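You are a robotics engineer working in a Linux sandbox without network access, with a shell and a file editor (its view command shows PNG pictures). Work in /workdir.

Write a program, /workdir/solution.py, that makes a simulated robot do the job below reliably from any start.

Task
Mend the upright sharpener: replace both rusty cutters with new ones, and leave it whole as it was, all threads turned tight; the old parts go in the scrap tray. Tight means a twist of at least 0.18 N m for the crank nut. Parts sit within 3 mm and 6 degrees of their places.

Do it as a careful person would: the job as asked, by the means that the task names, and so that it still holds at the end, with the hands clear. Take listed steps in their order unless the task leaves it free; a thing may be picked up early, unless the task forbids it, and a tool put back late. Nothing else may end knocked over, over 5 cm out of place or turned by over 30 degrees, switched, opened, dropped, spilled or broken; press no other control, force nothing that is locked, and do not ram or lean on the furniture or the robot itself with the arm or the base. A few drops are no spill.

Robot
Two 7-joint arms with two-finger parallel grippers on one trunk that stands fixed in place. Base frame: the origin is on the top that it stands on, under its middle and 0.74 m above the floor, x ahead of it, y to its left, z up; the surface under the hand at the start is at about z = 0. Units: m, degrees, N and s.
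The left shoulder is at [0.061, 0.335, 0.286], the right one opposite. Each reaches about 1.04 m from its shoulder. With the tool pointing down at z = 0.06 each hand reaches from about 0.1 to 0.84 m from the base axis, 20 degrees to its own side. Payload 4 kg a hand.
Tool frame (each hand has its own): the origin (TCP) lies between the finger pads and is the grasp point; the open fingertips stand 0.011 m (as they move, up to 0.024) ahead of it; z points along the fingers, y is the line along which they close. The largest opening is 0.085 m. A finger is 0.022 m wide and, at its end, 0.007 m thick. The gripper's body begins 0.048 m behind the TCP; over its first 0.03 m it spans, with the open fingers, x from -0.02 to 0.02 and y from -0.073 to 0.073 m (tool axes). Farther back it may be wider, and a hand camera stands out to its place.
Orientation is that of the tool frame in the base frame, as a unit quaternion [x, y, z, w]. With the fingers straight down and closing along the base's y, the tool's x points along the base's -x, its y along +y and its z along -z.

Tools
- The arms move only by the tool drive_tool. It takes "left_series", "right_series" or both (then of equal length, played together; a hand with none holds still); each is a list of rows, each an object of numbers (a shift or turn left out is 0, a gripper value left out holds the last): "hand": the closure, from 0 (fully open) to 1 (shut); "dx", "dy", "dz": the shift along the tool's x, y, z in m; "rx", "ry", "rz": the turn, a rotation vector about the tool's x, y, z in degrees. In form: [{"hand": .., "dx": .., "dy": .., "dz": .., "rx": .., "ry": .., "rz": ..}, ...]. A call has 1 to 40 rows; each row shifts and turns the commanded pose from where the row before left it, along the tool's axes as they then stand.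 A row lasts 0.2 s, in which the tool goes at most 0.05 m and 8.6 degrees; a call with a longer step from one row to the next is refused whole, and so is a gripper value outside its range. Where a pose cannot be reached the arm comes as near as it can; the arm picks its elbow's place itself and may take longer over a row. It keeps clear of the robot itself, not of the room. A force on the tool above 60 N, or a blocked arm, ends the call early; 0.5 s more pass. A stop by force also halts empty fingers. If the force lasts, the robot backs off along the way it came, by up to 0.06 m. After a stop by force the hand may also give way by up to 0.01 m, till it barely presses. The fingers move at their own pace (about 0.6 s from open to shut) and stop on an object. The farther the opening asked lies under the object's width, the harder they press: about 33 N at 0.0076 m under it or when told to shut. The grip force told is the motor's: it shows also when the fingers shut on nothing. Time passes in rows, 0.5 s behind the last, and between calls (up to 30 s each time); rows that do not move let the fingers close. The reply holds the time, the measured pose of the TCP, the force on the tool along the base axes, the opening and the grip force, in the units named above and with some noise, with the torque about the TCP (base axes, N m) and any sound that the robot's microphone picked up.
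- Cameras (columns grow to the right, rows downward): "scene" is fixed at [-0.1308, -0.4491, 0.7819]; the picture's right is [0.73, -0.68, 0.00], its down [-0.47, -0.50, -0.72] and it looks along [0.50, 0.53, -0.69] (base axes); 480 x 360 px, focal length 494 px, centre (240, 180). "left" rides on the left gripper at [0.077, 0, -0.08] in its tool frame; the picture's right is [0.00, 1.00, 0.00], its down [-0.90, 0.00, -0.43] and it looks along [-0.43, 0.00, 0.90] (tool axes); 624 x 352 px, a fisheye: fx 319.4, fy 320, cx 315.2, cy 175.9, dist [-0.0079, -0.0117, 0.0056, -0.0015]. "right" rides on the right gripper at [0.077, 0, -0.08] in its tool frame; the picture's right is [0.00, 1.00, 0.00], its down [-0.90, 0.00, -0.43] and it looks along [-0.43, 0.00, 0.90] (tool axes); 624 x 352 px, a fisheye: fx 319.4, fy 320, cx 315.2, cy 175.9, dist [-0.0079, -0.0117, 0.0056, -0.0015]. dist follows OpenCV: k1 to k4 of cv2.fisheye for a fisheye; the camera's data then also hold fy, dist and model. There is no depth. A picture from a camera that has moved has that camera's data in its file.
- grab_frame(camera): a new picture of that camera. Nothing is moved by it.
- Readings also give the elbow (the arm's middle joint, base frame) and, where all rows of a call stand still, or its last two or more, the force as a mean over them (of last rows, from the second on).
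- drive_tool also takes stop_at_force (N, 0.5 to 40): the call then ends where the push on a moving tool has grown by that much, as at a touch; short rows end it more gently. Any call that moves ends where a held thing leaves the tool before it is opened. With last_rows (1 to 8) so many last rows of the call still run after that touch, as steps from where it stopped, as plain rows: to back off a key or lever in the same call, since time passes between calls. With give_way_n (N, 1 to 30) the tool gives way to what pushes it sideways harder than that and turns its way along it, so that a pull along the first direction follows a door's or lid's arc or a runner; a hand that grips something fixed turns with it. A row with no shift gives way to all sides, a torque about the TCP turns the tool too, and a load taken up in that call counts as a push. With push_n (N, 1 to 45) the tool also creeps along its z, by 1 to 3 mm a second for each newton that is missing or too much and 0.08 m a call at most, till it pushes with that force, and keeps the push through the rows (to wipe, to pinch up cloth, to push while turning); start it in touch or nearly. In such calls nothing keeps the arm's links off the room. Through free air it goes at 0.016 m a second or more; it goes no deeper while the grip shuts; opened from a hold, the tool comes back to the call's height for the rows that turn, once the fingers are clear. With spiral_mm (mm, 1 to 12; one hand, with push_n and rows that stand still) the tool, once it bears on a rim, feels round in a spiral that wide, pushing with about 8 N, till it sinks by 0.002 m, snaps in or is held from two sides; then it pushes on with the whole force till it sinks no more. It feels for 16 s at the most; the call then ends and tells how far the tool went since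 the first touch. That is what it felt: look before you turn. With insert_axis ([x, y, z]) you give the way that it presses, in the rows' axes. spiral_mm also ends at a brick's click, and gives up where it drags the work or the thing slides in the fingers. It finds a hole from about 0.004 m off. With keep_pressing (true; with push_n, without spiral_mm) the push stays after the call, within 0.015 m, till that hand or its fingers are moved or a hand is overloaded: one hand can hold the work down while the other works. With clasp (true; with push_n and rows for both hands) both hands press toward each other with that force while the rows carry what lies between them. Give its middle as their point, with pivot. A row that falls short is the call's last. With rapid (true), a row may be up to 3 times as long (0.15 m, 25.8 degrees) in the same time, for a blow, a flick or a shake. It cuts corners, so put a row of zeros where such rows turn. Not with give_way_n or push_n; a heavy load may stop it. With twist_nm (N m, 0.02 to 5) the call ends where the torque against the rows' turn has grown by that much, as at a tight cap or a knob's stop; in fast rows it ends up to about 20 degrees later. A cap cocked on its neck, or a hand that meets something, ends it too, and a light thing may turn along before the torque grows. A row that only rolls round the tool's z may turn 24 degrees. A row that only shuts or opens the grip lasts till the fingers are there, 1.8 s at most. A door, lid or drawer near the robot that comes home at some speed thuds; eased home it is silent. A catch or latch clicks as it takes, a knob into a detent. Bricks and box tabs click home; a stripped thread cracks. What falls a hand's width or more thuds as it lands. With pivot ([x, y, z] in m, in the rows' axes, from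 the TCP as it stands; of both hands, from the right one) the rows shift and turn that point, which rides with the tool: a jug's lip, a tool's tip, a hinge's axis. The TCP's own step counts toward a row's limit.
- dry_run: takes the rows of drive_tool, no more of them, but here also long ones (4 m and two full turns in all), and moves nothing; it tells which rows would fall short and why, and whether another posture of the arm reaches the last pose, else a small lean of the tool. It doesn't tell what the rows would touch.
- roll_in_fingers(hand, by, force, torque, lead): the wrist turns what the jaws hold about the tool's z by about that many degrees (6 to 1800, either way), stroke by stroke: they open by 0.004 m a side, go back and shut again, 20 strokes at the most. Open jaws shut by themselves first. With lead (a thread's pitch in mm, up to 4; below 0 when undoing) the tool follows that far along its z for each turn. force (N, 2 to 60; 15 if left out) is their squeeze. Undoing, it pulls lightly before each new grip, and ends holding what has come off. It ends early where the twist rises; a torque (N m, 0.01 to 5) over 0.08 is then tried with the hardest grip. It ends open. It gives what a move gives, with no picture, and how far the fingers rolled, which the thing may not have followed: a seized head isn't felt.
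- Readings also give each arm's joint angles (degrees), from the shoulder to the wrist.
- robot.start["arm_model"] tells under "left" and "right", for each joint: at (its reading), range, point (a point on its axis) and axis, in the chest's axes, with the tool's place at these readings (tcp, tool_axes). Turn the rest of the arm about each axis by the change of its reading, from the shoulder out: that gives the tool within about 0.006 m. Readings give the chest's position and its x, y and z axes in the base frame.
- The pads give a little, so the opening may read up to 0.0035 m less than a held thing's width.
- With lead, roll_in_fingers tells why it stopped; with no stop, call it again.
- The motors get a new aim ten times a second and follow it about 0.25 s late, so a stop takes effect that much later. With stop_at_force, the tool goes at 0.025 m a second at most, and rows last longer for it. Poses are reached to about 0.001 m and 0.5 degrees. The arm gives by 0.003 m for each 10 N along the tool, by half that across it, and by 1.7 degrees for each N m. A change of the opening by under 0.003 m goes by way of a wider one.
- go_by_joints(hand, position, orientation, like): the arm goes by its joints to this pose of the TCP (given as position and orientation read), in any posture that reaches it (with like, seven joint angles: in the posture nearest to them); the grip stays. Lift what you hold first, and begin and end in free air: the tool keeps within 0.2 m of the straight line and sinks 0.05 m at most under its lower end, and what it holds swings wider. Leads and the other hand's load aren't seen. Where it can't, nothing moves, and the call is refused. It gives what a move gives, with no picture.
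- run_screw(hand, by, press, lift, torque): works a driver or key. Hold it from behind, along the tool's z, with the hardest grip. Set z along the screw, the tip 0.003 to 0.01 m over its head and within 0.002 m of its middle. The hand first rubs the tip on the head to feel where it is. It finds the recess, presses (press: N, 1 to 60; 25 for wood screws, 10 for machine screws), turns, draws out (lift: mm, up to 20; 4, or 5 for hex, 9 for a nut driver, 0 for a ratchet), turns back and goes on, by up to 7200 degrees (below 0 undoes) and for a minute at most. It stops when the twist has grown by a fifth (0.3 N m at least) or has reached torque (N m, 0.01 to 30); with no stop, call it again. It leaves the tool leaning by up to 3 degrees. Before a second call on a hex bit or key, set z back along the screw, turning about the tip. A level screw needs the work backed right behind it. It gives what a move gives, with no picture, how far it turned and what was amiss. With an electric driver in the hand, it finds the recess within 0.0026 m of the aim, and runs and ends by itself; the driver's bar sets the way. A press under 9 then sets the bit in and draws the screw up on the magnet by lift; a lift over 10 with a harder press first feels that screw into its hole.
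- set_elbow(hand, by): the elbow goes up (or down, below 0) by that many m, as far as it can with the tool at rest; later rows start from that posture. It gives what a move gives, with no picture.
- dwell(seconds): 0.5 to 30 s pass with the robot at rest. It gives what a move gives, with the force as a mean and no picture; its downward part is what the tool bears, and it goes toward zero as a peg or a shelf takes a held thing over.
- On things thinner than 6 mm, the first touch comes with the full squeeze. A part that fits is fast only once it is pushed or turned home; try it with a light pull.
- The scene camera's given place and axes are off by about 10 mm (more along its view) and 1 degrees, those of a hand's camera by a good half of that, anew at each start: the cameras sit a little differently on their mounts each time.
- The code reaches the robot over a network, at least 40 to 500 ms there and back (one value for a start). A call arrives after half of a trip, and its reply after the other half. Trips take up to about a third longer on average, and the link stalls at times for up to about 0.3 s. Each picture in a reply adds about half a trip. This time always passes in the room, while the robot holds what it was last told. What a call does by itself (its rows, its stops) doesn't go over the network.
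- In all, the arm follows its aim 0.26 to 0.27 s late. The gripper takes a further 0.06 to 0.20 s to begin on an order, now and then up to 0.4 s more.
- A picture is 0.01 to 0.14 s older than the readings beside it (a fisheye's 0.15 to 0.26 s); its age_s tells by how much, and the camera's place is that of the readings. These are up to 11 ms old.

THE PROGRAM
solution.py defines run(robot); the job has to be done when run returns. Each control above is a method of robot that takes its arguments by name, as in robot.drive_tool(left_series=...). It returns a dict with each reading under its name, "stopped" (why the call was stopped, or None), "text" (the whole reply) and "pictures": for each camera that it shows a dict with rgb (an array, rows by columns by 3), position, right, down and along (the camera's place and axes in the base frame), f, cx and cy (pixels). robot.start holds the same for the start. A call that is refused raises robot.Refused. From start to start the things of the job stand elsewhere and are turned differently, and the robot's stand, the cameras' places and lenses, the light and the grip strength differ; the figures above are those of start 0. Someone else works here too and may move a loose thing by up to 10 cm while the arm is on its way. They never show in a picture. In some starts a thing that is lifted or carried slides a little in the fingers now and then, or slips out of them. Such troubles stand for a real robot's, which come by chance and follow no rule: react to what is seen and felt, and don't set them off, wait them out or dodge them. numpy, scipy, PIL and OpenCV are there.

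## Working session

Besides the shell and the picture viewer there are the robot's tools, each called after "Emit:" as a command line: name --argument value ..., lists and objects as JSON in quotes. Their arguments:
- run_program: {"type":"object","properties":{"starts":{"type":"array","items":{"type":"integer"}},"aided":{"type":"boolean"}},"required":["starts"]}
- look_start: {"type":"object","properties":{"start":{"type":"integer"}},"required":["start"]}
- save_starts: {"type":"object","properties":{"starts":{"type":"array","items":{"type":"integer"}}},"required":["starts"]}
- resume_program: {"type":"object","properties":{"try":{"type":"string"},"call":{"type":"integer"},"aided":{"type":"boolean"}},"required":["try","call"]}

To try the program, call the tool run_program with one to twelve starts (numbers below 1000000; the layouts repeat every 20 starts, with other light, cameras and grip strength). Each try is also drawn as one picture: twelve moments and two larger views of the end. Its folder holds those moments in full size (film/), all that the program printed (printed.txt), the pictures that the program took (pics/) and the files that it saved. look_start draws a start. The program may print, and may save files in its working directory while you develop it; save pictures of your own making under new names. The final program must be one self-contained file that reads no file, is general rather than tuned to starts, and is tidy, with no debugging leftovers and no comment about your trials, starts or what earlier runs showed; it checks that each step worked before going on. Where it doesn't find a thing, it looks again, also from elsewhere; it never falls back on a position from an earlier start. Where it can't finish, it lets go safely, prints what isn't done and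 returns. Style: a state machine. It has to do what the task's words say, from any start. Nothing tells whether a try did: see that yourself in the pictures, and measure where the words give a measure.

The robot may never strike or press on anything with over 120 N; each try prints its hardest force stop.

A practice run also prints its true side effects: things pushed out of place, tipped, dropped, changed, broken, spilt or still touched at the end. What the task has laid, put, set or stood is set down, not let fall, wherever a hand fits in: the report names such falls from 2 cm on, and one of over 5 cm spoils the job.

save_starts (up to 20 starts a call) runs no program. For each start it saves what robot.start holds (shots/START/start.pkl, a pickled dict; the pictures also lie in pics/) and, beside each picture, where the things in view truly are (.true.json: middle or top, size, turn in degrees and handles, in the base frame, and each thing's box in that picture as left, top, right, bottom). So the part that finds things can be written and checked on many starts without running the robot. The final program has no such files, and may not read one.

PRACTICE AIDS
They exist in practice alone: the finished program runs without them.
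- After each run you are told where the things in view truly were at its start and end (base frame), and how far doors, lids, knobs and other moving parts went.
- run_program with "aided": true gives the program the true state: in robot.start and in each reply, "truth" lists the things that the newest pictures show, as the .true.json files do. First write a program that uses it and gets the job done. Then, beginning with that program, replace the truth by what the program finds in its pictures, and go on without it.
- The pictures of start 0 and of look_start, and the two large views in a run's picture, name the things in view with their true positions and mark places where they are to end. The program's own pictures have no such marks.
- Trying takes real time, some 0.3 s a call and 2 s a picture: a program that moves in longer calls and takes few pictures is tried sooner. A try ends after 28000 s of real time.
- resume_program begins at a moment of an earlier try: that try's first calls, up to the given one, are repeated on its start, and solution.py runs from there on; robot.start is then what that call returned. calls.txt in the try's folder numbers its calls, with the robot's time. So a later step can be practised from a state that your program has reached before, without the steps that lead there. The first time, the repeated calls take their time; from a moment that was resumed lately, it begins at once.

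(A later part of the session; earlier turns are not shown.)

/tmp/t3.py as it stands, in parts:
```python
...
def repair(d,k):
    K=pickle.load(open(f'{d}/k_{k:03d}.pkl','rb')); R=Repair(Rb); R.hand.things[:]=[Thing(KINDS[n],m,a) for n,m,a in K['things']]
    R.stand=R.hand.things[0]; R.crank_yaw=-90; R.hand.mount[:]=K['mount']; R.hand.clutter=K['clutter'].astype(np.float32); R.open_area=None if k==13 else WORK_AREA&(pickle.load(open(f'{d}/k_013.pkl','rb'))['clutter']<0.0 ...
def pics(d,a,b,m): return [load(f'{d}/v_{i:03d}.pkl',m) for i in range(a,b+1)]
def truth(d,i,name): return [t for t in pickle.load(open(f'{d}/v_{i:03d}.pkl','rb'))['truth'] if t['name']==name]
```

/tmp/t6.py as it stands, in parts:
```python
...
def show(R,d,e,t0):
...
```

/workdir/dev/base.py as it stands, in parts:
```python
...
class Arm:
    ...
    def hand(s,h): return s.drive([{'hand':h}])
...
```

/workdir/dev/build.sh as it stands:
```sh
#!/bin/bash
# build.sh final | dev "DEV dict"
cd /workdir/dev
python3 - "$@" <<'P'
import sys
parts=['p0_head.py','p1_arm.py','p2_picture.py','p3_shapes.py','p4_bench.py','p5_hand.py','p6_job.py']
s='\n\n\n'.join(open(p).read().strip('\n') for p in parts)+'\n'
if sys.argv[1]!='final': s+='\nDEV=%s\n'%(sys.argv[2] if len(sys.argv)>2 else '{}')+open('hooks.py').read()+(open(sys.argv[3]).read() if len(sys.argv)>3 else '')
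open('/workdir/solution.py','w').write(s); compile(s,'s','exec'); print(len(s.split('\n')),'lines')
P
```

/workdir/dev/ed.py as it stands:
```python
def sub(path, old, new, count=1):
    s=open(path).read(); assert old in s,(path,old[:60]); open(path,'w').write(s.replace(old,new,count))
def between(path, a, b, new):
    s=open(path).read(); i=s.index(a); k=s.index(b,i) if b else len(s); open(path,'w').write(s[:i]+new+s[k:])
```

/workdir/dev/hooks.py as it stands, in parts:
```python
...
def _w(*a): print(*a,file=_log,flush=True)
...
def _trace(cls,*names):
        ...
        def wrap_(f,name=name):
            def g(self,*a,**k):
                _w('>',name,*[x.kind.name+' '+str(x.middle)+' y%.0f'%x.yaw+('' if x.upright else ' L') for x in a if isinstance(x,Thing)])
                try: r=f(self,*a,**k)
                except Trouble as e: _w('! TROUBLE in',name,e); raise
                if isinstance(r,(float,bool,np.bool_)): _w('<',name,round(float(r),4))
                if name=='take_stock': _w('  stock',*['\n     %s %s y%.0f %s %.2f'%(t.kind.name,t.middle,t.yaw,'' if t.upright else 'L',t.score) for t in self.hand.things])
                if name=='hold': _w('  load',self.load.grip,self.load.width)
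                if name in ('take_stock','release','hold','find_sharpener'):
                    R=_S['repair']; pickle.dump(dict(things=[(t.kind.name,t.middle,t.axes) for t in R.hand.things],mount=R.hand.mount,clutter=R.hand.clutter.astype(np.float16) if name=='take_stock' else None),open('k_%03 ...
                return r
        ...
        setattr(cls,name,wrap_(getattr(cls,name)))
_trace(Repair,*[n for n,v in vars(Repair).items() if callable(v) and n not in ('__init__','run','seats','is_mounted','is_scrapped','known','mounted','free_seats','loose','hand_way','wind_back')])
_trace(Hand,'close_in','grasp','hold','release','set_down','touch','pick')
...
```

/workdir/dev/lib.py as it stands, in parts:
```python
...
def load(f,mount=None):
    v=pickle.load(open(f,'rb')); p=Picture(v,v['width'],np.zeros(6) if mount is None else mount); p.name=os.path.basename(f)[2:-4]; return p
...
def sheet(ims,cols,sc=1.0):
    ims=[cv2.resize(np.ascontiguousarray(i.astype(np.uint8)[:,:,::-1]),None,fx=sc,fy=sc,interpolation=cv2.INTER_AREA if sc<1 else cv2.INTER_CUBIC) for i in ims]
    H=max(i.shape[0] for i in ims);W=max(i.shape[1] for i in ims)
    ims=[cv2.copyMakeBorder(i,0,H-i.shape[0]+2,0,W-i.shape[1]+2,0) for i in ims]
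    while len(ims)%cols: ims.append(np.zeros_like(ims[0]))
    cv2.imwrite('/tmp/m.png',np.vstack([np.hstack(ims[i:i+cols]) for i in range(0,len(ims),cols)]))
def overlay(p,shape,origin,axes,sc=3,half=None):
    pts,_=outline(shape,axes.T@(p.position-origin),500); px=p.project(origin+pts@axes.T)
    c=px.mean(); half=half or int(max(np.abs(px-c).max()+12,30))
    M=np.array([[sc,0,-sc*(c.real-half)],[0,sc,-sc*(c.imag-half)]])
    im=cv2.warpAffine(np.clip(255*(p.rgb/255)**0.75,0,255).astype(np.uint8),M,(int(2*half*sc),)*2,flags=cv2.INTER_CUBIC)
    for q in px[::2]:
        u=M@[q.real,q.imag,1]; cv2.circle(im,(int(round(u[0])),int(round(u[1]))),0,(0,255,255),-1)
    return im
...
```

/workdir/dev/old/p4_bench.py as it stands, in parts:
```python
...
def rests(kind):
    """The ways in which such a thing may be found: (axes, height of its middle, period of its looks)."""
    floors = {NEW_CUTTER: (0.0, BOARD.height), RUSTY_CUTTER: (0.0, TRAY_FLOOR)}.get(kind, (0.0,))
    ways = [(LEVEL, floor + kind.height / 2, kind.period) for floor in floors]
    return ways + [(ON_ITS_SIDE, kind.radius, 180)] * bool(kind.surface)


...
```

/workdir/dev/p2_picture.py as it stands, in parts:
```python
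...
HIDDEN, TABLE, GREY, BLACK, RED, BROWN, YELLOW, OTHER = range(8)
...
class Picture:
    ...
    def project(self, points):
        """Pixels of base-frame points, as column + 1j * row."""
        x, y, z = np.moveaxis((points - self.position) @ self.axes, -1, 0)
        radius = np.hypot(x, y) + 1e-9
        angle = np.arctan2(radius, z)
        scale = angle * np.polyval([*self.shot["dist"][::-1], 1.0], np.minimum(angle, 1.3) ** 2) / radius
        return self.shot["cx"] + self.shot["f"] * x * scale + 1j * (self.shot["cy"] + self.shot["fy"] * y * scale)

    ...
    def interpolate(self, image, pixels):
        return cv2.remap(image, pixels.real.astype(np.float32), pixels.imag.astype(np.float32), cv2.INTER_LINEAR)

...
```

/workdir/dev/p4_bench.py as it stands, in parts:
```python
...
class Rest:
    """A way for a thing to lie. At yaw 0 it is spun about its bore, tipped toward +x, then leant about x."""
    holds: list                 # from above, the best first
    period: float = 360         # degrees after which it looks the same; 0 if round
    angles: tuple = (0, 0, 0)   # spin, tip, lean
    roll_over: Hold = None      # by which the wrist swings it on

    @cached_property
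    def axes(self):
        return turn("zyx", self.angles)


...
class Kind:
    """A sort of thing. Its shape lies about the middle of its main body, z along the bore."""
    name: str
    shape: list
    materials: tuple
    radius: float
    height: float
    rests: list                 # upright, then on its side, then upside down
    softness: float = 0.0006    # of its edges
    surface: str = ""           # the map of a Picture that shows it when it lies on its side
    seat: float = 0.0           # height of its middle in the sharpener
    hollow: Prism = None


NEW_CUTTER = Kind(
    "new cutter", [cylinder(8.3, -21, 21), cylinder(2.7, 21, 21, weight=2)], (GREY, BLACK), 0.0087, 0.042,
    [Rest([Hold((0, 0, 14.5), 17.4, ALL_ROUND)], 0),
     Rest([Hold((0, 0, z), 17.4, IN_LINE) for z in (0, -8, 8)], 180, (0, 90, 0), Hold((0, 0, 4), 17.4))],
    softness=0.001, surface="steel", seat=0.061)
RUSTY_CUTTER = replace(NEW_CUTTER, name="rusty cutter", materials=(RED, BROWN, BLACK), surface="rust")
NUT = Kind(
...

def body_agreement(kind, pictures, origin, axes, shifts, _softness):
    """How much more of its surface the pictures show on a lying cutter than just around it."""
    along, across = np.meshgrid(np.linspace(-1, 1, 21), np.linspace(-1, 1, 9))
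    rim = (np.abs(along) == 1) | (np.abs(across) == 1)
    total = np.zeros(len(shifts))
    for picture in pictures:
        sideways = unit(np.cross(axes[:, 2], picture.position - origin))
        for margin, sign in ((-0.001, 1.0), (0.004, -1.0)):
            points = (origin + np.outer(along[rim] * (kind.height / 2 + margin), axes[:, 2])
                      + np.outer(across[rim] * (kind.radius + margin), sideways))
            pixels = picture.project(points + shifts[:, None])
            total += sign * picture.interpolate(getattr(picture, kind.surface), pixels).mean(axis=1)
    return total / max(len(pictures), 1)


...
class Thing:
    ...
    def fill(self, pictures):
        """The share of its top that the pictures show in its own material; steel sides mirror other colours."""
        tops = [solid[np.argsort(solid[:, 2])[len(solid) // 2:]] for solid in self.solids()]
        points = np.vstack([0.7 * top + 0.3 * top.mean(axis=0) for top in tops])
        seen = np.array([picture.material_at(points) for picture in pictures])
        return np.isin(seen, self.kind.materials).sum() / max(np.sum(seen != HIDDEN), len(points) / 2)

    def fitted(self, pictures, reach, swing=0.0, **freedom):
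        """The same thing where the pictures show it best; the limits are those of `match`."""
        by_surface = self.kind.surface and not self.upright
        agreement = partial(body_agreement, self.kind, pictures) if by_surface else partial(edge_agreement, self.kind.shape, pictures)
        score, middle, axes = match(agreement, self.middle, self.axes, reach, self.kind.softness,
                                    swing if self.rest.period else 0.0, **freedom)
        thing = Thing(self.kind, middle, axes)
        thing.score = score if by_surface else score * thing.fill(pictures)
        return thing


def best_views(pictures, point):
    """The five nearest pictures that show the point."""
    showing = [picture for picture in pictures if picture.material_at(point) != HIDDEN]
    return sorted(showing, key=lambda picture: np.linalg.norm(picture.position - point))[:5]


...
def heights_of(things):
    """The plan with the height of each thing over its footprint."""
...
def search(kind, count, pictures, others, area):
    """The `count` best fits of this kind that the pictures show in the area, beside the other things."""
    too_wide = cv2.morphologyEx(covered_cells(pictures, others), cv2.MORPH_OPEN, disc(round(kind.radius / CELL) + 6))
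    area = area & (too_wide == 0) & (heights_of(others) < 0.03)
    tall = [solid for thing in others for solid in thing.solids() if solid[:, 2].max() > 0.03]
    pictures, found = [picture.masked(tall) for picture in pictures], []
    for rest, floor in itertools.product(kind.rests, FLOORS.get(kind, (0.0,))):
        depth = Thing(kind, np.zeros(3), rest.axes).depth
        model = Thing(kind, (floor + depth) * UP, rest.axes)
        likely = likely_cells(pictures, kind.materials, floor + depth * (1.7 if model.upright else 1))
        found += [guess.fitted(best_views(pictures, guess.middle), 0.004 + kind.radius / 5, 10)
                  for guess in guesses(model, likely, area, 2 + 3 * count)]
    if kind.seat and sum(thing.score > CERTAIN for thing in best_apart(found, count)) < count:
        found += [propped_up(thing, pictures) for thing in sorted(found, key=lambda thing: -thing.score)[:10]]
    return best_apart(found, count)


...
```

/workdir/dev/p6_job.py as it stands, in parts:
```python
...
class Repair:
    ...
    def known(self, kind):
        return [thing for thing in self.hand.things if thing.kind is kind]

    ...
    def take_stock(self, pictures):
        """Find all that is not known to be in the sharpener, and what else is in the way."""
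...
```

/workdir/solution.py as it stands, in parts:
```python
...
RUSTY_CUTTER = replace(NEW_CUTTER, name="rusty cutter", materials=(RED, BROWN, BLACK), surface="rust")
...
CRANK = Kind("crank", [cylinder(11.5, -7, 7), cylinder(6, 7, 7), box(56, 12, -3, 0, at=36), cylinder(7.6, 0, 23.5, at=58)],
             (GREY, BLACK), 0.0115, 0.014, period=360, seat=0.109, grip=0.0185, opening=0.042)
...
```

```bash
cd /workdir/dev && cat p6_job.py
```

```text
# ---------------------------------------------------------------- the job

LEFT_REST = (Pose(np.array([0.40, 0.58, 0.35]), 125), [-35, 20, 0, 85, 0, 75, 90])
RIGHT_REST = (Pose(np.array([0.44, -0.32, 0.35]), -85), [5, 15, 0, 95, 0, 70, 90])
SURVEY = [Pose(np.array(row[:3]), *row[3:]) for row in (
    (0.42, -0.38, 0.28, -50, 0), (0.42, -0.30, 0.28, -170, 0), (0.38, -0.08, 0.26, -180, 0), (0.36, 0.16, 0.26, -180, 0),
    (0.27, 0.19, 0.26, -140, 0), (0.28, 0.12, 0.25, 0, 15), (0.32, -0.07, 0.25, -10, 15), (0.34, -0.28, 0.24, -60, 20))]
CAMERA_IN_TOOL = np.array([0.077, 0.0, -0.08])
INVENTORY = {TRAY: 1, BOARD: 1, BELL: 1, CRANK: 1, NUT: 1, RUSTY_CUTTER: 2, NEW_CUTTER: 2}

THREAD_PITCH = 0.00175
THREAD_LENGTH = 0.011       # how far the nut rises before it is off
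STROKE = 270.0
NUT_GRIP = usual_grip(Thing(NUT, np.zeros(3), np.eye(3)))
SNUG, TIGHT = 0.12, 0.26    # N m; the task asks for 0.18
NUT_DRAG = 1.5              # how far tightening the nut takes the crank along
MAX_TROUBLES = 5


class State(Enum):
    FIND_SHARPENER = "finding the sharpener"
    REMOVE_NUT = "taking off the crank nut"
    REMOVE_CRANK = "taking off the crank"
    REMOVE_BELL = "taking off the bell housing"
    SCRAP_CUTTERS = "putting the rusty cutters in the scrap tray"
    FIT_CUTTERS = "fitting the new cutters"
    FIT_BELL = "fitting the bell housing"
    FIT_CRANK = "fitting the crank"
    FIT_NUT = "fitting and tightening the crank nut"
    INSPECT = "the last check"
    RECOVER = "looking again"
    GIVE_UP = "giving up"
    DONE = "done"


class Repair:
    """The state machine. Each state works from what is known of the bench, so it can be run again."""

    def __init__(self, robot):
        self.hand, self.left = Hand(robot), Arm(robot, "left")
        self.arm = self.hand.arm
        self.stand = self.crank_yaw = None
        self.open_area = None   # the cells that nothing foreign to the job covered at first
        self.interrupted, self.troubles = None, 0

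    def run(self):
        handlers = {
            State.FIND_SHARPENER: self.find_sharpener, State.REMOVE_NUT: self.remove_nut,
            State.REMOVE_CRANK: self.remove_crank, State.REMOVE_BELL: self.remove_bell,
            State.SCRAP_CUTTERS: self.scrap_cutters, State.FIT_CUTTERS: self.fit_cutters,
            State.FIT_BELL: self.fit_bell, State.FIT_CRANK: self.fit_crank, State.FIT_NUT: self.fit_nut,
            State.INSPECT: self.inspect, State.RECOVER: self.recover, State.GIVE_UP: self.give_up}
        state = State.FIND_SHARPENER
        while state is not State.DONE:
            try:
                state = handlers[state]()
            except (Trouble, self.hand.robot.Refused) as trouble:
                print(f"Trouble while {state.value}: {trouble}")
                self.troubles += 1
                if state is not State.RECOVER:
                    self.interrupted = getattr(trouble, "redo", None) or state
                state = State.RECOVER if self.troubles <= MAX_TROUBLES else State.GIVE_UP

    # ---- what is where

    def seats(self, kind):
        """Things of this kind as they sit in the sharpener."""
        offsets = (PIN_OFFSET, -PIN_OFFSET) if kind in (NEW_CUTTER, RUSTY_CUTTER) else (0,)
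        axes = turn("z", self.crank_yaw) if kind is CRANK else self.stand.axes
        return [Thing(kind, self.stand.place(np.array([offset, 0, kind.seat])), axes) for offset in offsets]

    def is_mounted(self, thing):
        return flat_distance(thing.middle, self.stand.middle) < 0.025 and thing.middle[2] > 0.04

    def is_scrapped(self, thing):
        return any((np.abs((thing.middle - tray.middle) @ tray.axes)[:2] < (0.07, 0.05)).all() for tray in self.known(TRAY))

    def known(self, kind):
        return [thing for thing in self.hand.things if thing.kind is kind]

    def mounted(self, kind):
        return [thing for thing in self.known(kind) if self.is_mounted(thing)]

    def free_seats(self, kind):
        taken = [thing.middle for thing in self.hand.things]
        return [seat for seat in self.seats(kind) if kind.seat and all(np.linalg.norm(seat.middle - middle) > 0.005 for middle in taken)]

    def loose(self, kind):
        things = [thing for thing in self.known(kind) if not self.is_mounted(thing)]
        if not things:
            raise Trouble(f"no {kind.name} was found")
        return max(things, key=lambda thing: thing.upright + thing.score)

    # ---- looking round

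    def survey(self):
        """Pictures of the whole bench, from other places each time."""
        shift, pictures = 0.03 * min(self.troubles, 1) * heading(137.5 * self.troubles), []
        for pose in SURVEY:
            self.hand.travel(replace(pose, position=pose.position + shift), opening=0)
            pictures.append(self.hand.look())
        return pictures

    def views_of(self, point):
        """Close pictures from four sides and from above."""
        poses = [Pose(at_height(point, 0.175), bearing(point - self.arm.shoulder) - turned) for turned in (70, 150, 230, 310)]
        poses.append(Pose(at_height(point, 0.27) - tool_axes(-130, 15) @ CAMERA_IN_TOOL, -130, 15))
        pictures = []
        for pose in poses:
            self.hand.travel(pose, opening=0.046)
            pictures.append(self.hand.look())
        return pictures

    def seen_in_seat(self, seat, pictures):
        """The part as the pictures show it there. The nut may stand high, the crank sag or point elsewhere."""
        views = best_views(pictures, seat.middle)
        if seat.kind is not CRANK:
            return seat.fitted(views, 0.002, rise=THREAD_LENGTH if seat.kind is NUT else 0.0)
        rough = [Thing(CRANK_ARM, seat.middle, turn("z", yaw)).fitted(views, 0.002, 10) for yaw in range(-180, 180, 20)]
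        arm = max(rough, key=lambda thing: thing.score).fitted(views, 0.001, 3, tilt=5)
        yaw = bearing(arm.place(np.array(KNOB.point) / 1000) - seat.middle)
        return replace(seat.moved(seat.middle, yaw), score=arm.score)

    def confirm(self, kinds, pictures, redo=None):
        """See that the sharpener holds these kinds of parts. Returns them as seen."""
        parts = [self.seen_in_seat(seat, pictures) for kind in kinds for seat in self.mounted(kind)]
        for part in parts:
            if part.score < PLAUSIBLE:
                raise Trouble(f"the {part.kind.name} is not seen in its seat", redo)
        return parts

    def take_stock(self, pictures):
        """Find all that is not known to be in the sharpener, and what else is in the way."""
        things, first = self.hand.things, self.open_area is None
        things[:] = [self.stand] + [thing for thing in things if self.is_mounted(thing)]
        for kind, count in INVENTORY.items():
            missing = count - len(self.known(kind))
            if missing:
                found = search(kind, missing, pictures, things, WORK_AREA if first else self.open_area)
                found += [replace(seat, score=self.seen_in_seat(seat, pictures).score) for seat in self.free_seats(kind)]
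                things += [thing for thing in best_apart(found, missing) if thing.score > (CONVINCING if first else PLAUSIBLE)]
        self.hand.clutter = clutter(pictures, things)
        if first:
            if len(self.known(NEW_CUTTER)) < 2 or not self.known(TRAY):
                raise Trouble("the new cutters and the tray are not all seen")
            self.open_area = WORK_AREA & (self.hand.clutter < 0.04)

    def feel_top(self):
        """The height of the nut's top. Near home the spindle's tip is felt instead; that counts as home."""
        pose = Pose(at_height(self.stand.middle, NUT_HOME + tip_reach(0)), self.stand.yaw)
        self.hand.travel(pose.raised(0.022), opening=0)
        top = NUT_HOME + self.hand.touch(pose, 0.018, 0.005)
        self.hand.go(pose.raised(0.022))
        return top if top > SPINDLE_TIP + 0.0007 else NUT_HOME

    # ---- moving parts

    def park(self):
        self.hand.park(self.stand.middle, self.crank_yaw)

    def unmount(self, thing, grip):
        """Draw a part up off its pin or the spindle."""
        self.hand.travel(grip.on(thing), grip.opening)
        self.hand.grasp(thing, grip)
        self.hand.lift_off(SPINDLE_TIP + 0.003 - (thing.middle[2] - thing.depth))

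    def roll_over(self, thing):
        """Swing a thing toward upright; if the hand has no room for that, lay it where it has."""
        grip = self.hand.best_grip(thing)
        pictures = self.hand.close_in(thing, grip)
        if thing.kind is NEW_CUTTER:
            flutes = slant(thing, pictures[1:], -1) - slant(thing, pictures[1:], 1)
            if abs(flutes) < 0.12:
                raise Trouble("the ends of the lying cutter cannot be told apart")
            if flutes < 0:
                thing.axes = turn("z", 180) @ thing.axes
                grip = Grip(turn("z", 180) @ grip.position, grip.yaw + 180, grip.pitch, grip.width)
        steep = self.hand.ease(self.hand.room(thing), usual_grip(thing), thing.middle, thing.yaw)[0] > 3
        if steep:
            grip = usual_grip(thing)
            self.hand.travel(grip.on(thing), grip.opening)
        self.hand.grasp(thing, grip)
        self.hand.lift_off(0.02)
        if steep:
            self.hand.load = self.hand.load.rolled_over()
        self.park()

    def seated_load(self, seat):
        """The load in the seat, turned as the hand can put it there; None if the grip will not do."""
        thing, grip = self.hand.load.thing, self.hand.load.grip
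        if grip.pitch or grip.width != usual_grip(thing).width or thing.axes[2, 2] < 0.999:
            return None
        yaws = [seat.yaw] if thing.rest.period else seat.yaw - grip.yaw + np.array([0, 180])
        for yaw in yaws:
            pose = grip.at(seat.middle, yaw)
            if self.arm.strain(pose.position, pose.axes) < 0.8:
                return thing.moved(seat.middle, yaw)
        return None

    def fetch(self, seat):
        """Take a loose part in a grip that lets it into its seat. Returns it as it will sit there."""
        for _ in range(6):
            thing = self.loose(seat.kind)
            if not thing.upright:
                self.roll_over(thing)
                continue
            self.hand.pick(thing)
            seated = self.seated_load(seat)
            if seated:
                return seated
            self.park()
        raise Trouble(f"no good grip on the {seat.kind.name} was found")

    def mount(self, seat, entry, slack):
        """Lower a loose part into its seat. It first meets its pin `entry` higher."""
        seated = self.fetch(seat)
        pose = self.hand.load.grip.on(seated)
        self.hand.travel(pose)
        self.hand.glide(pose.raised(entry + 0.012))
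        if self.hand.touch(pose, 0.005, 0.012) > slack:
            self.arm.drive([{}, {}], push_n=8, spiral_mm=5)
            self.arm.adopt_reading()
            self.hand.check_load()
            if self.arm.position[2] - pose.position[2] > slack + 0.004:
                raise Trouble(f"the {seat.kind.name} does not go down into its seat")
        self.hand.release(seated)

    def scrap(self):
        """Stand the load in the tray, after a look at where the tray is now."""
        tray, load = self.loose(TRAY), self.hand.load
        inside = lift(np.add.outer(np.linspace(-0.044, 0.044, 12), 1j * np.linspace(-0.024, 0.024, 7)).ravel(), 0)
        for looked in (False, True):
            spots = tray.place(inside) * (1, 1, 0) + (TRAY_FLOOR + load.thing.depth) * UP
            site = self.hand.best_site(self.hand.room(tray), spots, np.arange(-180, 180, 15))
            if not looked:
                self.hand.travel(load.grip.on(site))
                self.hand.refit(tray, [self.hand.look()], 0.015)
        self.hand.set_down(site)

    def swing_crank(self, crank, yaw):
        """Turn the mounted crank by its knob."""
        grip = grip_at(crank, KNOB, 0, 0)
        self.hand.travel(grip.on(crank), grip.opening)
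        self.hand.glide(grip.on(crank), force=4.0)
        self.hand.squeeze(grip, "crank's knob")
        by = wrap(yaw - crank.yaw)
        for part in np.linspace(0, by, math.ceil(abs(by) / 10) + 1)[1:]:
            self.hand.glide(grip.at(crank.middle, crank.yaw + part), force=8.0, step=0.002)
        self.arm.set_opening(grip.opening)
        self.hand.glide(self.arm.aim.raised(HOVER))

    # ---- the nut

    def round_the_nut(self, top, end):
        """Open fingers round the nut, the wrist wound to one end (+1 or -1) of its stroke."""
        yaw = bearing(self.stand.middle - self.arm.shoulder) - 180 + end * STROKE / 2
        pose = NUT_GRIP.at(at_height(self.stand.middle, top - NUT.height / 2), yaw)
        self.hand.travel(pose, NUT_GRIP.opening)
        self.hand.glide(pose)
        return pose

    def turn_nut(self, degrees, follow=True, **options):
        """One stroke, anticlockwise. Returns why it was stopped, or None."""
        self.hand.squeeze(NUT_GRIP, NUT.name)
        return self.arm.roll(degrees, follow * THREAD_PITCH * degrees / 360, **options)

    def wind_back(self, pose):
        self.arm.set_opening(NUT_GRIP.opening)
        if self.arm.roll(pose.yaw - self.arm.aim.yaw):
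            raise Trouble("the open fingers met something beside the nut")
        if np.linalg.norm(self.arm.aim.position - pose.position) > 0.0007:
            self.hand.glide(pose)

    def nut_is_fast(self):
        """Try the nut with a light pull; a free one is left lifted."""
        before = self.arm.position[2]
        self.arm.move(self.arm.aim.raised(0.010), step=0.0015, stop_at_force=7)
        return self.arm.position[2] - before < 0.004

    def unscrew(self, nut):
        top, rise = self.feel_top(), THREAD_PITCH * STROKE / 360
        pose = self.round_the_nut(top, -1)
        while top < NUT_HOME + THREAD_LENGTH + 3 * rise:
            if self.turn_nut(STROKE):
                raise Trouble("the nut does not turn")
            top, pose = top + rise, pose.raised(rise)
            if top > NUT_HOME + THREAD_LENGTH - rise and not self.nut_is_fast():
                nut.middle, nut.axes = self.arm.position - NUT_GRIP.position, turn("z", self.arm.aim.yaw)
                self.hand.hold(nut, NUT_GRIP)
                return self.hand.lift_off(0.010)
            self.wind_back(pose)
        raise Trouble("the nut does not come off")

    def start_thread(self, pose):
        """Press and turn till the nut has caught; turn it back if it binds."""
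        for _ in range(3):
            cocked = self.turn_nut(-STROKE, follow=False, push_n=4, twist_nm=SNUG)
            self.arm.adopt_reading()
            fast = not cocked and self.nut_is_fast()
            if cocked:
                self.arm.roll(pose.yaw - self.arm.aim.yaw)
            elif not fast:
                self.hand.touch(self.arm.aim, 0.0, 0.016)
            self.wind_back(pose)
            if fast:
                return
        raise Trouble("the nut does not catch the thread")

    def run_down(self, pose, top):
        """Screw the nut down till it is snug, slowly over the last part."""
        while top > NUT_HOME - 0.004:
            near = top < NUT_HOME + 0.0025
            stroke, swing = (200.0, 5.0) if near else (STROKE, 8.0)
            snug = self.turn_nut(-stroke, swing=swing, twist_nm=SNUG)
            top -= THREAD_PITCH * stroke / 360
            self.wind_back(pose.lifted_to(max(top, NUT_HOME - 0.001) - NUT.height / 2 + NUT_GRIP.position[2]))
            if snug and near:
                return
        raise Trouble("the nut does not get snug")

    def tighten(self):
        """Turn till the twist is there, and once more to see that the nut stays put."""
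        for _ in range(4):
            start = self.arm.aim.yaw
            reached = self.turn_nut(-40.0, follow=False, swing=1.0, twist_nm=TIGHT)
            turned = start - self.arm.aim.yaw
            self.arm.set_opening(NUT_GRIP.opening)
            if reached and turned < 3:
                return
        raise Trouble("the nut does not get tight")

    # ---- the states

    def find_sharpener(self):
        for arm, (pose, posture) in ((self.left, LEFT_REST), (self.arm, RIGHT_REST)):
            if arm.aim.position[2] < pose.position[2]:
                arm.move(arm.aim.lifted_to(pose.position[2]))
            arm.go_by_joints(pose, posture)
        pictures = self.survey()
        self.hand.clutter = np.zeros_like(self.hand.clutter)
        guess = next(sharpener_guesses(pictures), None)
        if guess is None:
            raise Trouble("the sharpener is not seen")
        close = self.views_of(guess.middle)
        stand = calibrate(pictures + close, self.hand.mount, guess)
        if stand is None:
            raise Trouble("the sharpener's screws and nut are not made out")
        stand.axes = turn("z", wrap(stand.yaw + 90, 180) - 90)
        self.stand = stand
        self.crank_yaw = self.seen_in_seat(Thing(CRANK, stand.middle + CRANK.seat * UP, stand.axes), close).yaw
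        self.hand.things[:] = [seat for kind in (RUSTY_CUTTER, BELL, CRANK, NUT) for seat in self.seats(kind)]
        self.take_stock(pictures + close)
        return State.REMOVE_NUT

    def remove_nut(self):
        for nut in self.mounted(NUT):
            self.unscrew(nut)
            self.park()
        return State.REMOVE_CRANK

    def remove_crank(self):
        for crank in self.mounted(CRANK):
            self.unmount(crank, usual_grip(crank))
            self.park()
        return State.REMOVE_BELL

    def remove_bell(self):
        for bell in self.mounted(BELL):
            self.unmount(bell, usual_grip(bell))
            self.park()
        self.confirm([RUSTY_CUTTER], self.views_of(self.stand.middle))
        return State.SCRAP_CUTTERS

    def scrap_cutters(self):
        for cutter in self.known(RUSTY_CUTTER):
            if self.is_mounted(cutter):
                self.unmount(cutter, usual_grip(cutter, bearing(self.stand.middle - cutter.middle) - cutter.yaw, -LEAN))
            elif not self.is_scrapped(cutter):
                self.hand.pick(cutter, -LEAN)
            else:
                continue
            self.scrap()
        return State.FIT_CUTTERS

    def fit_cutters(self):
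        for seat in self.free_seats(NEW_CUTTER):
            self.mount(seat, 0.030, 0.004)
        if not self.mounted(BELL):
            self.confirm([NEW_CUTTER], self.views_of(self.stand.middle))
        return State.FIT_BELL

    def fit_bell(self):
        for seat in self.free_seats(BELL):
            self.mount(seat, 0.097, 0.004)
        return State.FIT_CRANK

    def fit_crank(self):
        for seat in self.free_seats(CRANK):
            self.mount(seat, 0.030, 0.004)
        for _ in range(0 if self.mounted(NUT) else 3):
            crank, = self.confirm([CRANK], self.views_of(self.stand.middle))
            if abs(wrap(self.crank_yaw + NUT_DRAG - crank.yaw)) < 2:
                break
            self.swing_crank(crank, self.crank_yaw + NUT_DRAG)
        return State.FIT_NUT

    def fit_nut(self):
        for seat in self.free_seats(NUT):
            self.mount(replace(seat, middle=seat.middle + THREAD_LENGTH * UP), 0.005, 0.002)
            self.mounted(NUT)[0].middle = seat.middle
        top = self.feel_top()
        pose = self.round_the_nut(top, 1)
        if top > NUT_HOME + THREAD_LENGTH - 0.002:
            self.start_thread(pose)
            top -= THREAD_PITCH * STROKE / 360
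        self.run_down(pose, top)
        self.tighten()
        return State.INSPECT

    def inspect(self):
        if self.feel_top() > NUT_HOME:
            raise Trouble("the nut stands too high", State.REMOVE_NUT)
        close = self.views_of(self.stand.middle)
        _, crank = self.confirm([NUT, CRANK], close)
        if abs(wrap(crank.yaw - self.crank_yaw)) > 5:
            raise Trouble("the crank has turned away", State.REMOVE_NUT)
        self.take_stock(close + self.survey())
        if sum(map(self.is_scrapped, self.known(RUSTY_CUTTER))) < 2:
            raise Trouble("the tray is not seen to hold both rusty cutters", State.SCRAP_CUTTERS)
        print("The sharpener is mended.")
        return State.DONE

    def let_go(self):
        """Empty the hand without dropping anything, and raise it."""
        if self.hand.load:
            self.hand.glide(self.arm.aim.lifted_to(max(self.arm.aim.position[2], 0.21)), force=20.0)
            self.park()
        if self.arm.reading("gripper_force") > 2:
            self.arm.set_opening(self.arm.opening + 0.014)
        self.hand.glide(self.arm.aim.lifted_to(max(self.arm.aim.position[2], 0.18)), force=20.0)

    def recover(self):
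        self.let_go()
        if self.stand is None:
            return State.FIND_SHARPENER
        self.take_stock(self.survey() + self.views_of(self.stand.middle))
        return State.REMOVE_NUT if self.interrupted is State.FIND_SHARPENER else self.interrupted

    def give_up(self):
        try:
            self.let_go()
        except (Trouble, self.hand.robot.Refused) as trouble:
            print(f"The hand is not clear: {trouble}")
        steps = list(State)
        print("Not done:", "; ".join(state.value for state in steps[steps.index(self.interrupted):steps.index(State.RECOVER)]))
        return State.DONE


def run(robot):
    Repair(robot).run()
```

```bash
cd /workdir/dev && cat lib.py lg.sh tr.py ed.py; for f in t2 t3 t6; do echo "## $f"; cat /tmp/$f.py; done; ls /workdir /workdir/runs | head -80
```

```text
import glob,os,sys,pickle,time
exec(''.join(open('/workdir/dev/'+f).read()+'\n' for f in ['p0_head.py','p1_arm.py','p2_picture.py','p3_shapes.py','p4_bench.py','p5_hand.py','p6_job.py'] if os.path.exists('/workdir/dev/'+f)))
np.set_printoptions(precision=4,suppress=True,linewidth=200)
SETS=sorted(glob.glob('/workdir/runs/014_start*')+glob.glob('/workdir/runs/015_start*'),key=lambda d:int(d.split('start')[1]))
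def load(f,mount=None):
    v=pickle.load(open(f,'rb')); p=Picture(v,v['width'],np.zeros(6) if mount is None else mount); p.name=os.path.basename(f)[2:-4]; return p
def loadset(d,pat,mount): return [load(f,mount) for f in sorted(glob.glob(f'{d}/v_{pat}.pkl'))]
def truths(d,name):
    return list({tuple(t['centre']):t for t in pickle.load(open(d+'/truth.pkl','rb')) if t['name']==name and 'centre' in t}.values())
PAL=np.array([[0,0,90],[120,160,120],[255,255,255],[0,0,0],[255,0,0],[150,80,20],[255,255,0],[255,0,255]],np.uint8)
def sheet(ims,cols,sc=1.0):
    ims=[cv2.resize(np.ascontiguousarray(i.astype(np.uint8)[:,:,::-1]),None,fx=sc,fy=sc,interpolation=cv2.INTER_AREA if sc<1 else cv2.INTER_CUBIC) for i in ims]
    H=max(i.shape[0] for i in ims);W=max(i.shape[1] for i in ims)
    ims=[cv2.copyMakeBorder(i,0,H-i.shape[0]+2,0,W-i.shape[1]+2,0) for i in ims]
    while len(ims)%cols: ims.append(np.zeros_like(ims[0]))
    cv2.imwrite('/tmp/m.png',np.vstack([np.hstack(ims[i:i+cols]) for i in range(0,len(ims),cols)]))
def overlay(p,shape,origin,axes,sc=3,half=None):
    pts,_=outline(shape,axes.T@(p.position-origin),500); px=p.project(origin+pts@axes.T)
    c=px.mean(); half=half or int(max(np.abs(px-c).max()+12,30))
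    M=np.array([[sc,0,-sc*(c.real-half)],[0,sc,-sc*(c.imag-half)]])
    im=cv2.warpAffine(np.clip(255*(p.rgb/255)**0.75,0,255).astype(np.uint8),M,(int(2*half*sc),)*2,flags=cv2.INTER_CUBIC)
    for q in px[::2]:
        u=M@[q.real,q.imag,1]; cv2.circle(im,(int(round(u[0])),int(round(u[1]))),0,(0,255,255),-1)
    return im
def plot(x,y,c=None,size=(420,380),label=''):
    x,y=np.asarray(x,float),np.asarray(y,float); W,H=size; im=np.full((H,W,3),255,np.uint8)
    c=np.zeros(len(x)) if c is None else np.asarray(c,float); col=cv2.applyColorMap((255*(c-c.min())/(np.ptp(c)+1e-9)).astype(np.uint8)[:,None],cv2.COLORMAP_JET)[:,0,::-1]
    u=lambda v:45+(W-55)*(v-x.min())/(np.ptp(x)+1e-9); w=lambda v:H-22-(H-45)*(v-y.min())/(np.ptp(y)+1e-9)
    for t in np.linspace(0,1,6):
        a,b=x.min()+t*np.ptp(x),y.min()+t*np.ptp(y)
        cv2.line(im,(int(u(a)),20),(int(u(a)),H-20),(225,)*3); cv2.line(im,(45,int(w(b))),(W-8,int(w(b))),(225,)*3)
        cv2.putText(im,'%.3g'%a,(int(u(a))-18,H-6),0,.38,(0,0,0)); cv2.putText(im,'%.3g'%b,(1,int(w(b))+4),0,.38,(0,0,0))
    for a,b,k in zip(x,y,col): cv2.circle(im,(int(u(a)),int(w(b))),1,tuple(map(int,k)),-1)
    cv2.putText(im,label+' c %.3g..%.3g'%(c.min(),c.max()),(48,13),0,.42,(0,0,0)); return im
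#!/bin/bash
# lg.sh RUN_startS 'from pattern' N
grep -v picture /workdir/runs/$1/log.txt | sed 's/ J \[[^]]*\]//; s/stopped in row/@/; s/(right hand): the force on the tool changed by as much as was asked;.*/TOUCH/; s/(right hand): the torque grew by the amount asked;.*/TWIST/; s/stop_at_force/saf/' | awk "/$2/{f=1} f" | cut -c1-${4:-170} | head -$3
import pickle,sys
def calls(d):
    f=open('/workdir/runs/%s/calls.pkl'%d,'rb')
    while True:
        try: yield pickle.load(f)
        except EOFError: return
if __name__=='__main__':
    d=sys.argv[1]; names=sys.argv[2:]; seen=set()
    for n,name,k,l in calls(d):
        for t in l.get('truth') or []:
            if t['name'] in names:
                v=(t['name'],tuple(t.get('centre') or t.get('top')),t.get('yaw'),t.get('tilt'))
                if v not in seen: print(n,*v,'hand',l['right_position']); seen.add(v)
def sub(path, old, new, count=1):
    s=open(path).read(); assert old in s,(path,old[:60]); open(path,'w').write(s.replace(old,new,count))
def between(path, a, b, new):
    s=open(path).read(); i=s.index(a); k=s.index(b,i) if b else len(s); open(path,'w').write(s[:i]+new+s[k:])
## t2
exec(open('/workdir/dev/lib.py').read())
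M=pickle.load(open('mounts.pkl','rb'))
ims=[];CERTAIN=0
for d in SETS:
    m=M[d][0]; S=loadset(d,'s*',m); C=loadset(d,'c*',m); P=S+C
    st=Thing(STAND,M[d][1],turn('z',-90)); things=[st]+[Thing(k,st.middle+k.seat*UP,st.axes) for k in (BELL,CRANK,NUT)]
    t0=time.time(); print(d[-7:],end=' ')
    for kind,n in ((TRAY,1),(BOARD,1),(NEW_CUTTER,2)):
        area=WORK_AREA&(heights_of([t for t in things if t.kind in (STAND,TRAY)])==0)
        F=search(kind,n+1,P,things,WORK_AREA); T=truths(d,kind.name)
        print(kind.name[:9],[('%.2f'%f.score,'%.1f'%(1000*min([flat_distance(f.middle,t['centre']) for t in T] or [9])),'U%.0f'%(f.middle[2]*1000) if f.upright else 'L') for f in F],end=' ')
        things+=F[:n]
    t1=time.time(); H=np.maximum(clutter(P,things),heights_of(things)); R=Room(H); print('%.1f %.1f'%(t1-t0,time.time()-t1))
    im=cv2.applyColorMap((np.sqrt(H/0.27)*255).astype(np.uint8),cv2.COLORMAP_VIRIDIS)[::-1,::-1,::-1]; ims.append(im)
sheet(ims,3,1.1)
## t3
exec(open('/workdir/dev/lib.py').read())
KINDS={k.name:k for k in (NEW_CUTTER,RUSTY_CUTTER,NUT,CRANK,BELL,TRAY,BOARD,STAND)}
st=pickle.load(open('/workdir/shots/0/start.pkl','rb'))
class Rb: start=st
def repair(d,k):
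    K=pickle.load(open(f'{d}/k_{k:03d}.pkl','rb')); R=Repair(Rb); R.hand.things[:]=[Thing(KINDS[n],m,a) for n,m,a in K['things']]
    R.stand=R.hand.things[0]; R.crank_yaw=-90; R.hand.mount[:]=K['mount']; R.hand.clutter=K['clutter'].astype(np.float32); R.open_area=None if k==13 else WORK_AREA&(pickle.load(open(f'{d}/k_013.pkl','rb'))['clutter']<0.04); return R
def pics(d,a,b,m): return [load(f'{d}/v_{i:03d}.pkl',m) for i in range(a,b+1)]
def truth(d,i,name): return [t for t in pickle.load(open(f'{d}/v_{i:03d}.pkl','rb'))['truth'] if t['name']==name]
## t6
exec(open('/tmp/t3.py').read())
def show(R,d,e,t0):
    out=[]
    for t in R.hand.things:
        if R.is_mounted(t) and t.score==1 or t.kind is STAND: continue
        T=[x for i in range(e-12,e+1) for x in truth(d,i,t.kind.name) if 'centre' in x]
        c=t.place(np.array([.027,0,.009])) if t.kind is CRANK else t.middle
        x=min(T,key=lambda x:flat_distance(x['centre'],c),default=None)
        out.append('%s %.2f r%d z%.0f'%(t.kind.name,t.score,t.kind.rests.index(t.rest),1000*t.middle[2])+(' e%s'%np.round((c-x['centre'])*1000).astype(int) if x else ' ?'))
    print(d[-7:],e,'; '.join(out),'%.0fs'%(time.time()-t0))
if __name__=='__main__':
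  for s,e in ((15,44),(15,57),(5,44)):
    d='/workdir/runs/019_start%d'%s; R=repair(d,e); P=pics(d,e-12,e,R.hand.mount); t0=time.time(); R.take_stock(P); show(R,d,e,t0)
    c=R.known(CRANK)[0]; print(c.middle,c.yaw,c.axes[2]); g=R.hand.best_grip(c); print(g)
    if (s,e)==(15,44): sheet([overlay(p,CRANK.shape,c.middle,c.axes,sc=2,half=75) for p in best_views(P,c.middle,[R.stand])],5)
/workdir:
dev
pics
runs
shots
solution.py
start0

/workdir/runs:
002_start0
003_start0
004_start0
005_start0
006_start0
007_start0
008_start0
009_start0
010_start0
011_start1
011_start14
011_start2
011_start9
012_start1
012_start14
012_start2
012_start9
013_start9
014_start1
014_start6
014_start9
015_start0
015_start10
015_start11
015_start12
015_start14
015_start15
015_start17
015_start19
015_start8
016_start12
016_start8
017_start0
017_start1
017_start12
018_start0
018_start1
018_start12
019_start10
019_start14
019_start15
019_start16
019_start17
019_start2
019_start3
019_start5
019_start6
019_start7
019_start8
019_start9
```

```bash
cd /workdir/dev && cat > /tmp/t8.py <<'E'
exec(open('/tmp/t6.py').read().split("if __name__")[0])
s,e=15,44
d='/workdir/runs/019_start%d'%s; R=repair(d,e); P=pics(d,e-12,e,R.hand.mount); t0=time.time(); R.take_stock(P); show(R,d,e,t0)
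ims=[]
for c in R.known(RUSTY_CUTTER):
    print(c.middle,c.yaw,c.score)
    ims+=[overlay(p,c.kind.shape,c.middle,c.axes,sc=2,half=75) for p in best_views(P,c.middle)]
print(R.stand.middle,[(t.kind.name,t.middle) for t in R.hand.things])
sheet(ims,5,0.8)
E
python3 /tmp/t8.py
```

```text
start15 44 scrap tray 0.64 r0 z14 e[ 1 -1 -1]; cutter board 0.60 r0 z6 e[ 0  0 -6]; crank 0.27 r2 z21 e[1 0 1]; crank nut 0.66 r0 z8 e[ 0  0 -1]; rusty cutter 0.66 r1 z8 e[ 71 177 -17]; rusty cutter 0.62 r0 z25 e[0 0 0] 38s
[ 0.367  -0.0543  0.0083] 90.83333333333333 0.6596623646095395
[ 0.2956 -0.2315  0.025 ] 0.0 0.6239446203030833
[ 0.3294 -0.0201  0.    ] [('sharpener', array([ 0.3294, -0.0201,  0.    ])), ('new cutter', array([ 0.3294, -0.0376,  0.061 ])), ('new cutter', array([ 0.3295, -0.0026,  0.061 ])), ('bell housing', array([ 0.3294, -0.0201,  0.068 ])), ('scrap tray', array([ 0.2706, -0.2659,  0.014 ])), ('cutter board', array([0.2393, 0.1882, 0.006 ])), ('crank', array([ 0.3488, -0.0668,  0.0212])), ('crank nut', array([0.2039, 0.0237, 0.0075])), ('rusty cutter', array([ 0.367 , -0.0543,  0.0083])), ('rusty cutter', array([ 0.2956, -0.2315,  0.025 ]))]
```

View /tmp/m.png

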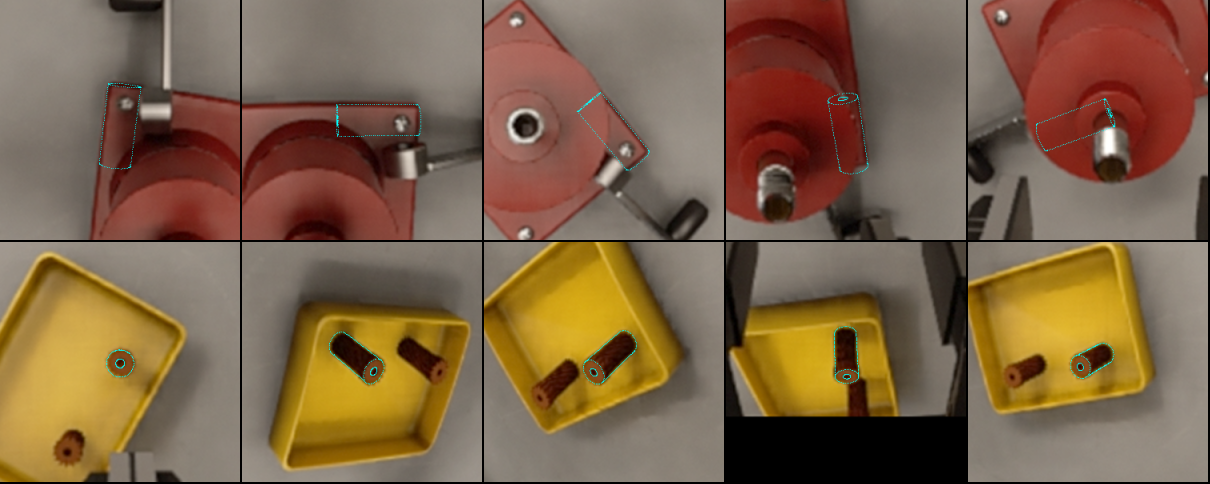

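```bash
cd /workdir/dev && cat > /tmp/p.py <<'E'
exec(open('/workdir/dev/ed.py').read())
sub('p4_bench.py',"""    area = area & (too_wide == 0) & (heights_of(others) < 0.03)
""","""    alike = [thing for thing in others if thing.kind.materials[0] in kind.materials]
    area = area & (too_wide == 0) & (heights_of(others) < 0.03) & (heights_of(alike) == 0)
""")
sub('p4_bench.py','''    surface: str = ""           # the map of a Picture that shows it when it lies on its side
''','')
sub('p4_bench.py','softness=0.001, surface="steel", seat=0.061)','softness=0.001, seat=0.061)')
sub('p4_bench.py',', materials=(RED, BROWN, BLACK), surface="rust")',', materials=(BROWN, RED, BLACK))')
sub('p4_bench.py','''def body_agreement(kind, pictures, origin, axes, shifts, _softness):
    """How much more of its surface the pictures show on a lying cutter than just around it."""''','''def steel_agreement(pictures, origin, axes, shifts, _softness):
    """How much more steel the pictures show on a lying new cutter than just around it; its edges are faint."""''')
sub('p4_bench.py','''            points = (origin + np.outer(along[rim] * (kind.height / 2 + margin), axes[:, 2])
                      + np.outer(across[rim] * (kind.radius + margin), sideways))
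            pixels = picture.project(points + shifts[:, None])
            total += sign * picture.interpolate(getattr(picture, kind.surface), pixels).mean(axis=1)''','''            points = (origin + np.outer(along[rim] * (NEW_CUTTER.height / 2 + margin), axes[:, 2])
                      + np.outer(across[rim] * (NEW_CUTTER.radius + margin), sideways))
            total += sign * picture.interpolate(picture.steel, picture.project(points + shifts[:, None])).mean(axis=1)''')
sub('p4_bench.py','''        by_surface = self.kind.surface and not self.upright
        agreement = partial(body_agreement, self.kind, pictures) if by_surface''','''        by_surface = self.kind is NEW_CUTTER and not self.upright
        agreement = partial(steel_agreement, pictures) if by_surface''')
between('p2_picture.py','''    @cached_property
    def rust''','''    @cached_property
    def redness''','')
sub('hooks.py',"self.load.grip,self.load.width)","self.load.grip)")
sub('hooks.py',"""                if name=='hold':""","""                if name=='seen_in_seat': _w('  seat',r.kind.name,'%.2f'%r.score,r.middle,'y%.1f'%r.yaw)
                if name=='hold':""")
sub('hooks.py',"'' if t.upright else 'L',t.score","'r%d'%t.kind.rests.index(t.rest),t.score")
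sub('hooks.py',"'hand_way','wind_back'","'wind_back','turn_nut','seated_load'")
sub('/tmp/t6.py',"best_views(P,c.middle,[R.stand])","best_views(P,c.middle)")
E
python3 /tmp/p.py && python3 /tmp/t6.py && ./build.sh dev "dict(save=1,)"
```

```text
start15 44 scrap tray 0.64 r0 z14 e[ 1 -1 -1]; cutter board 0.60 r0 z6 e[ 0  0 -6]; crank 0.27 r2 z21 e[1 0 1]; crank nut 0.66 r0 z8 e[ 0  0 -1]; rusty cutter 0.62 r0 z25 e[0 0 0]; rusty cutter 0.53 r0 z25 e[ 0 -1  0] 39s
[ 0.3488 -0.0668  0.0212] 8.245047574895692 [-0.2167 -0.9761  0.0188]
Grip(position=array([ 0.0197, -0.0566,  0.0084]), yaw=180, pitch=-22.0, width=0.015)
start15 57 scrap tray 0.66 r0 z14 e[ 0 -1 -1]; cutter board 0.59 r0 z6 e[ 0  0 -6]; crank 0.31 r2 z6 e[ 14 412  -8]; crank nut 0.66 r0 z8 e[ 0  0 -1]; rusty cutter 0.61 r0 z25 e[-1  0  0]; rusty cutter 0.57 r0 z25 e[-1 -1  0] 42s
[0.3485 0.3105 0.0058] 90.46088247921011 [-0.1053 -0.9035  0.4154]
  File "/tmp/t6.py", line 14, in <module>
    c=R.known(CRANK)[0]; print(c.middle,c.yaw,c.axes[2]); g=R.hand.best_grip(c); print(g)
                                                            ~~~~~~~~~~~~~~~~^^^
  File "<string>", line 935, in best_grip
Trouble: the hand has no way to the crank
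```

```bash
cd /workdir/dev && cat > /tmp/t8.py <<'E'
exec(open('/tmp/t6.py').read().split("if __name__")[0])
s,e=15,57
d='/workdir/runs/019_start%d'%s; R=repair(d,e); P=pics(d,e-12,e,R.hand.mount); t0=time.time()
others=[t for t in R.hand.things if t.kind is not CRANK]
F=search(CRANK,3,P,others,R.open_area)
print([x for i in range(e-12,e+1) for x in truth(d,i,'crank')][:1])
ims=[]
for c in F:
    print(c.middle,c.yaw,c.score,c.kind.rests.index(c.rest),c.fill(best_views(P,c.middle)))
    V=best_views(P,c.middle); ims+=[overlay(p,c.kind.shape,c.middle,c.axes,sc=2,half=75) for p in V]+[np.zeros((300,300,3))]*(5-len(V))
sheet(ims,5,0.8)
E
python3 /tmp/t8.py
```

```text
[{'name': 'crank', 'centre': [0.361, -0.092, 0.015], 'size': [0.078, 0.023, 0.031], 'yaw': -81.0, 'tilt': 92, 'foot_top_z': [-0.005, 0.035]}]
[0.4991 0.3762 0.0144] 0.31241435450404725 0.34402304633525443 1 1.0
[0.3485 0.3105 0.0058] 90.46088247921011 0.30867825796627585 2 0.9730769230769231
[0.2618 0.3099 0.0038] 90.52004277427179 0.3055188557644735 1 0.9884615384615385
```

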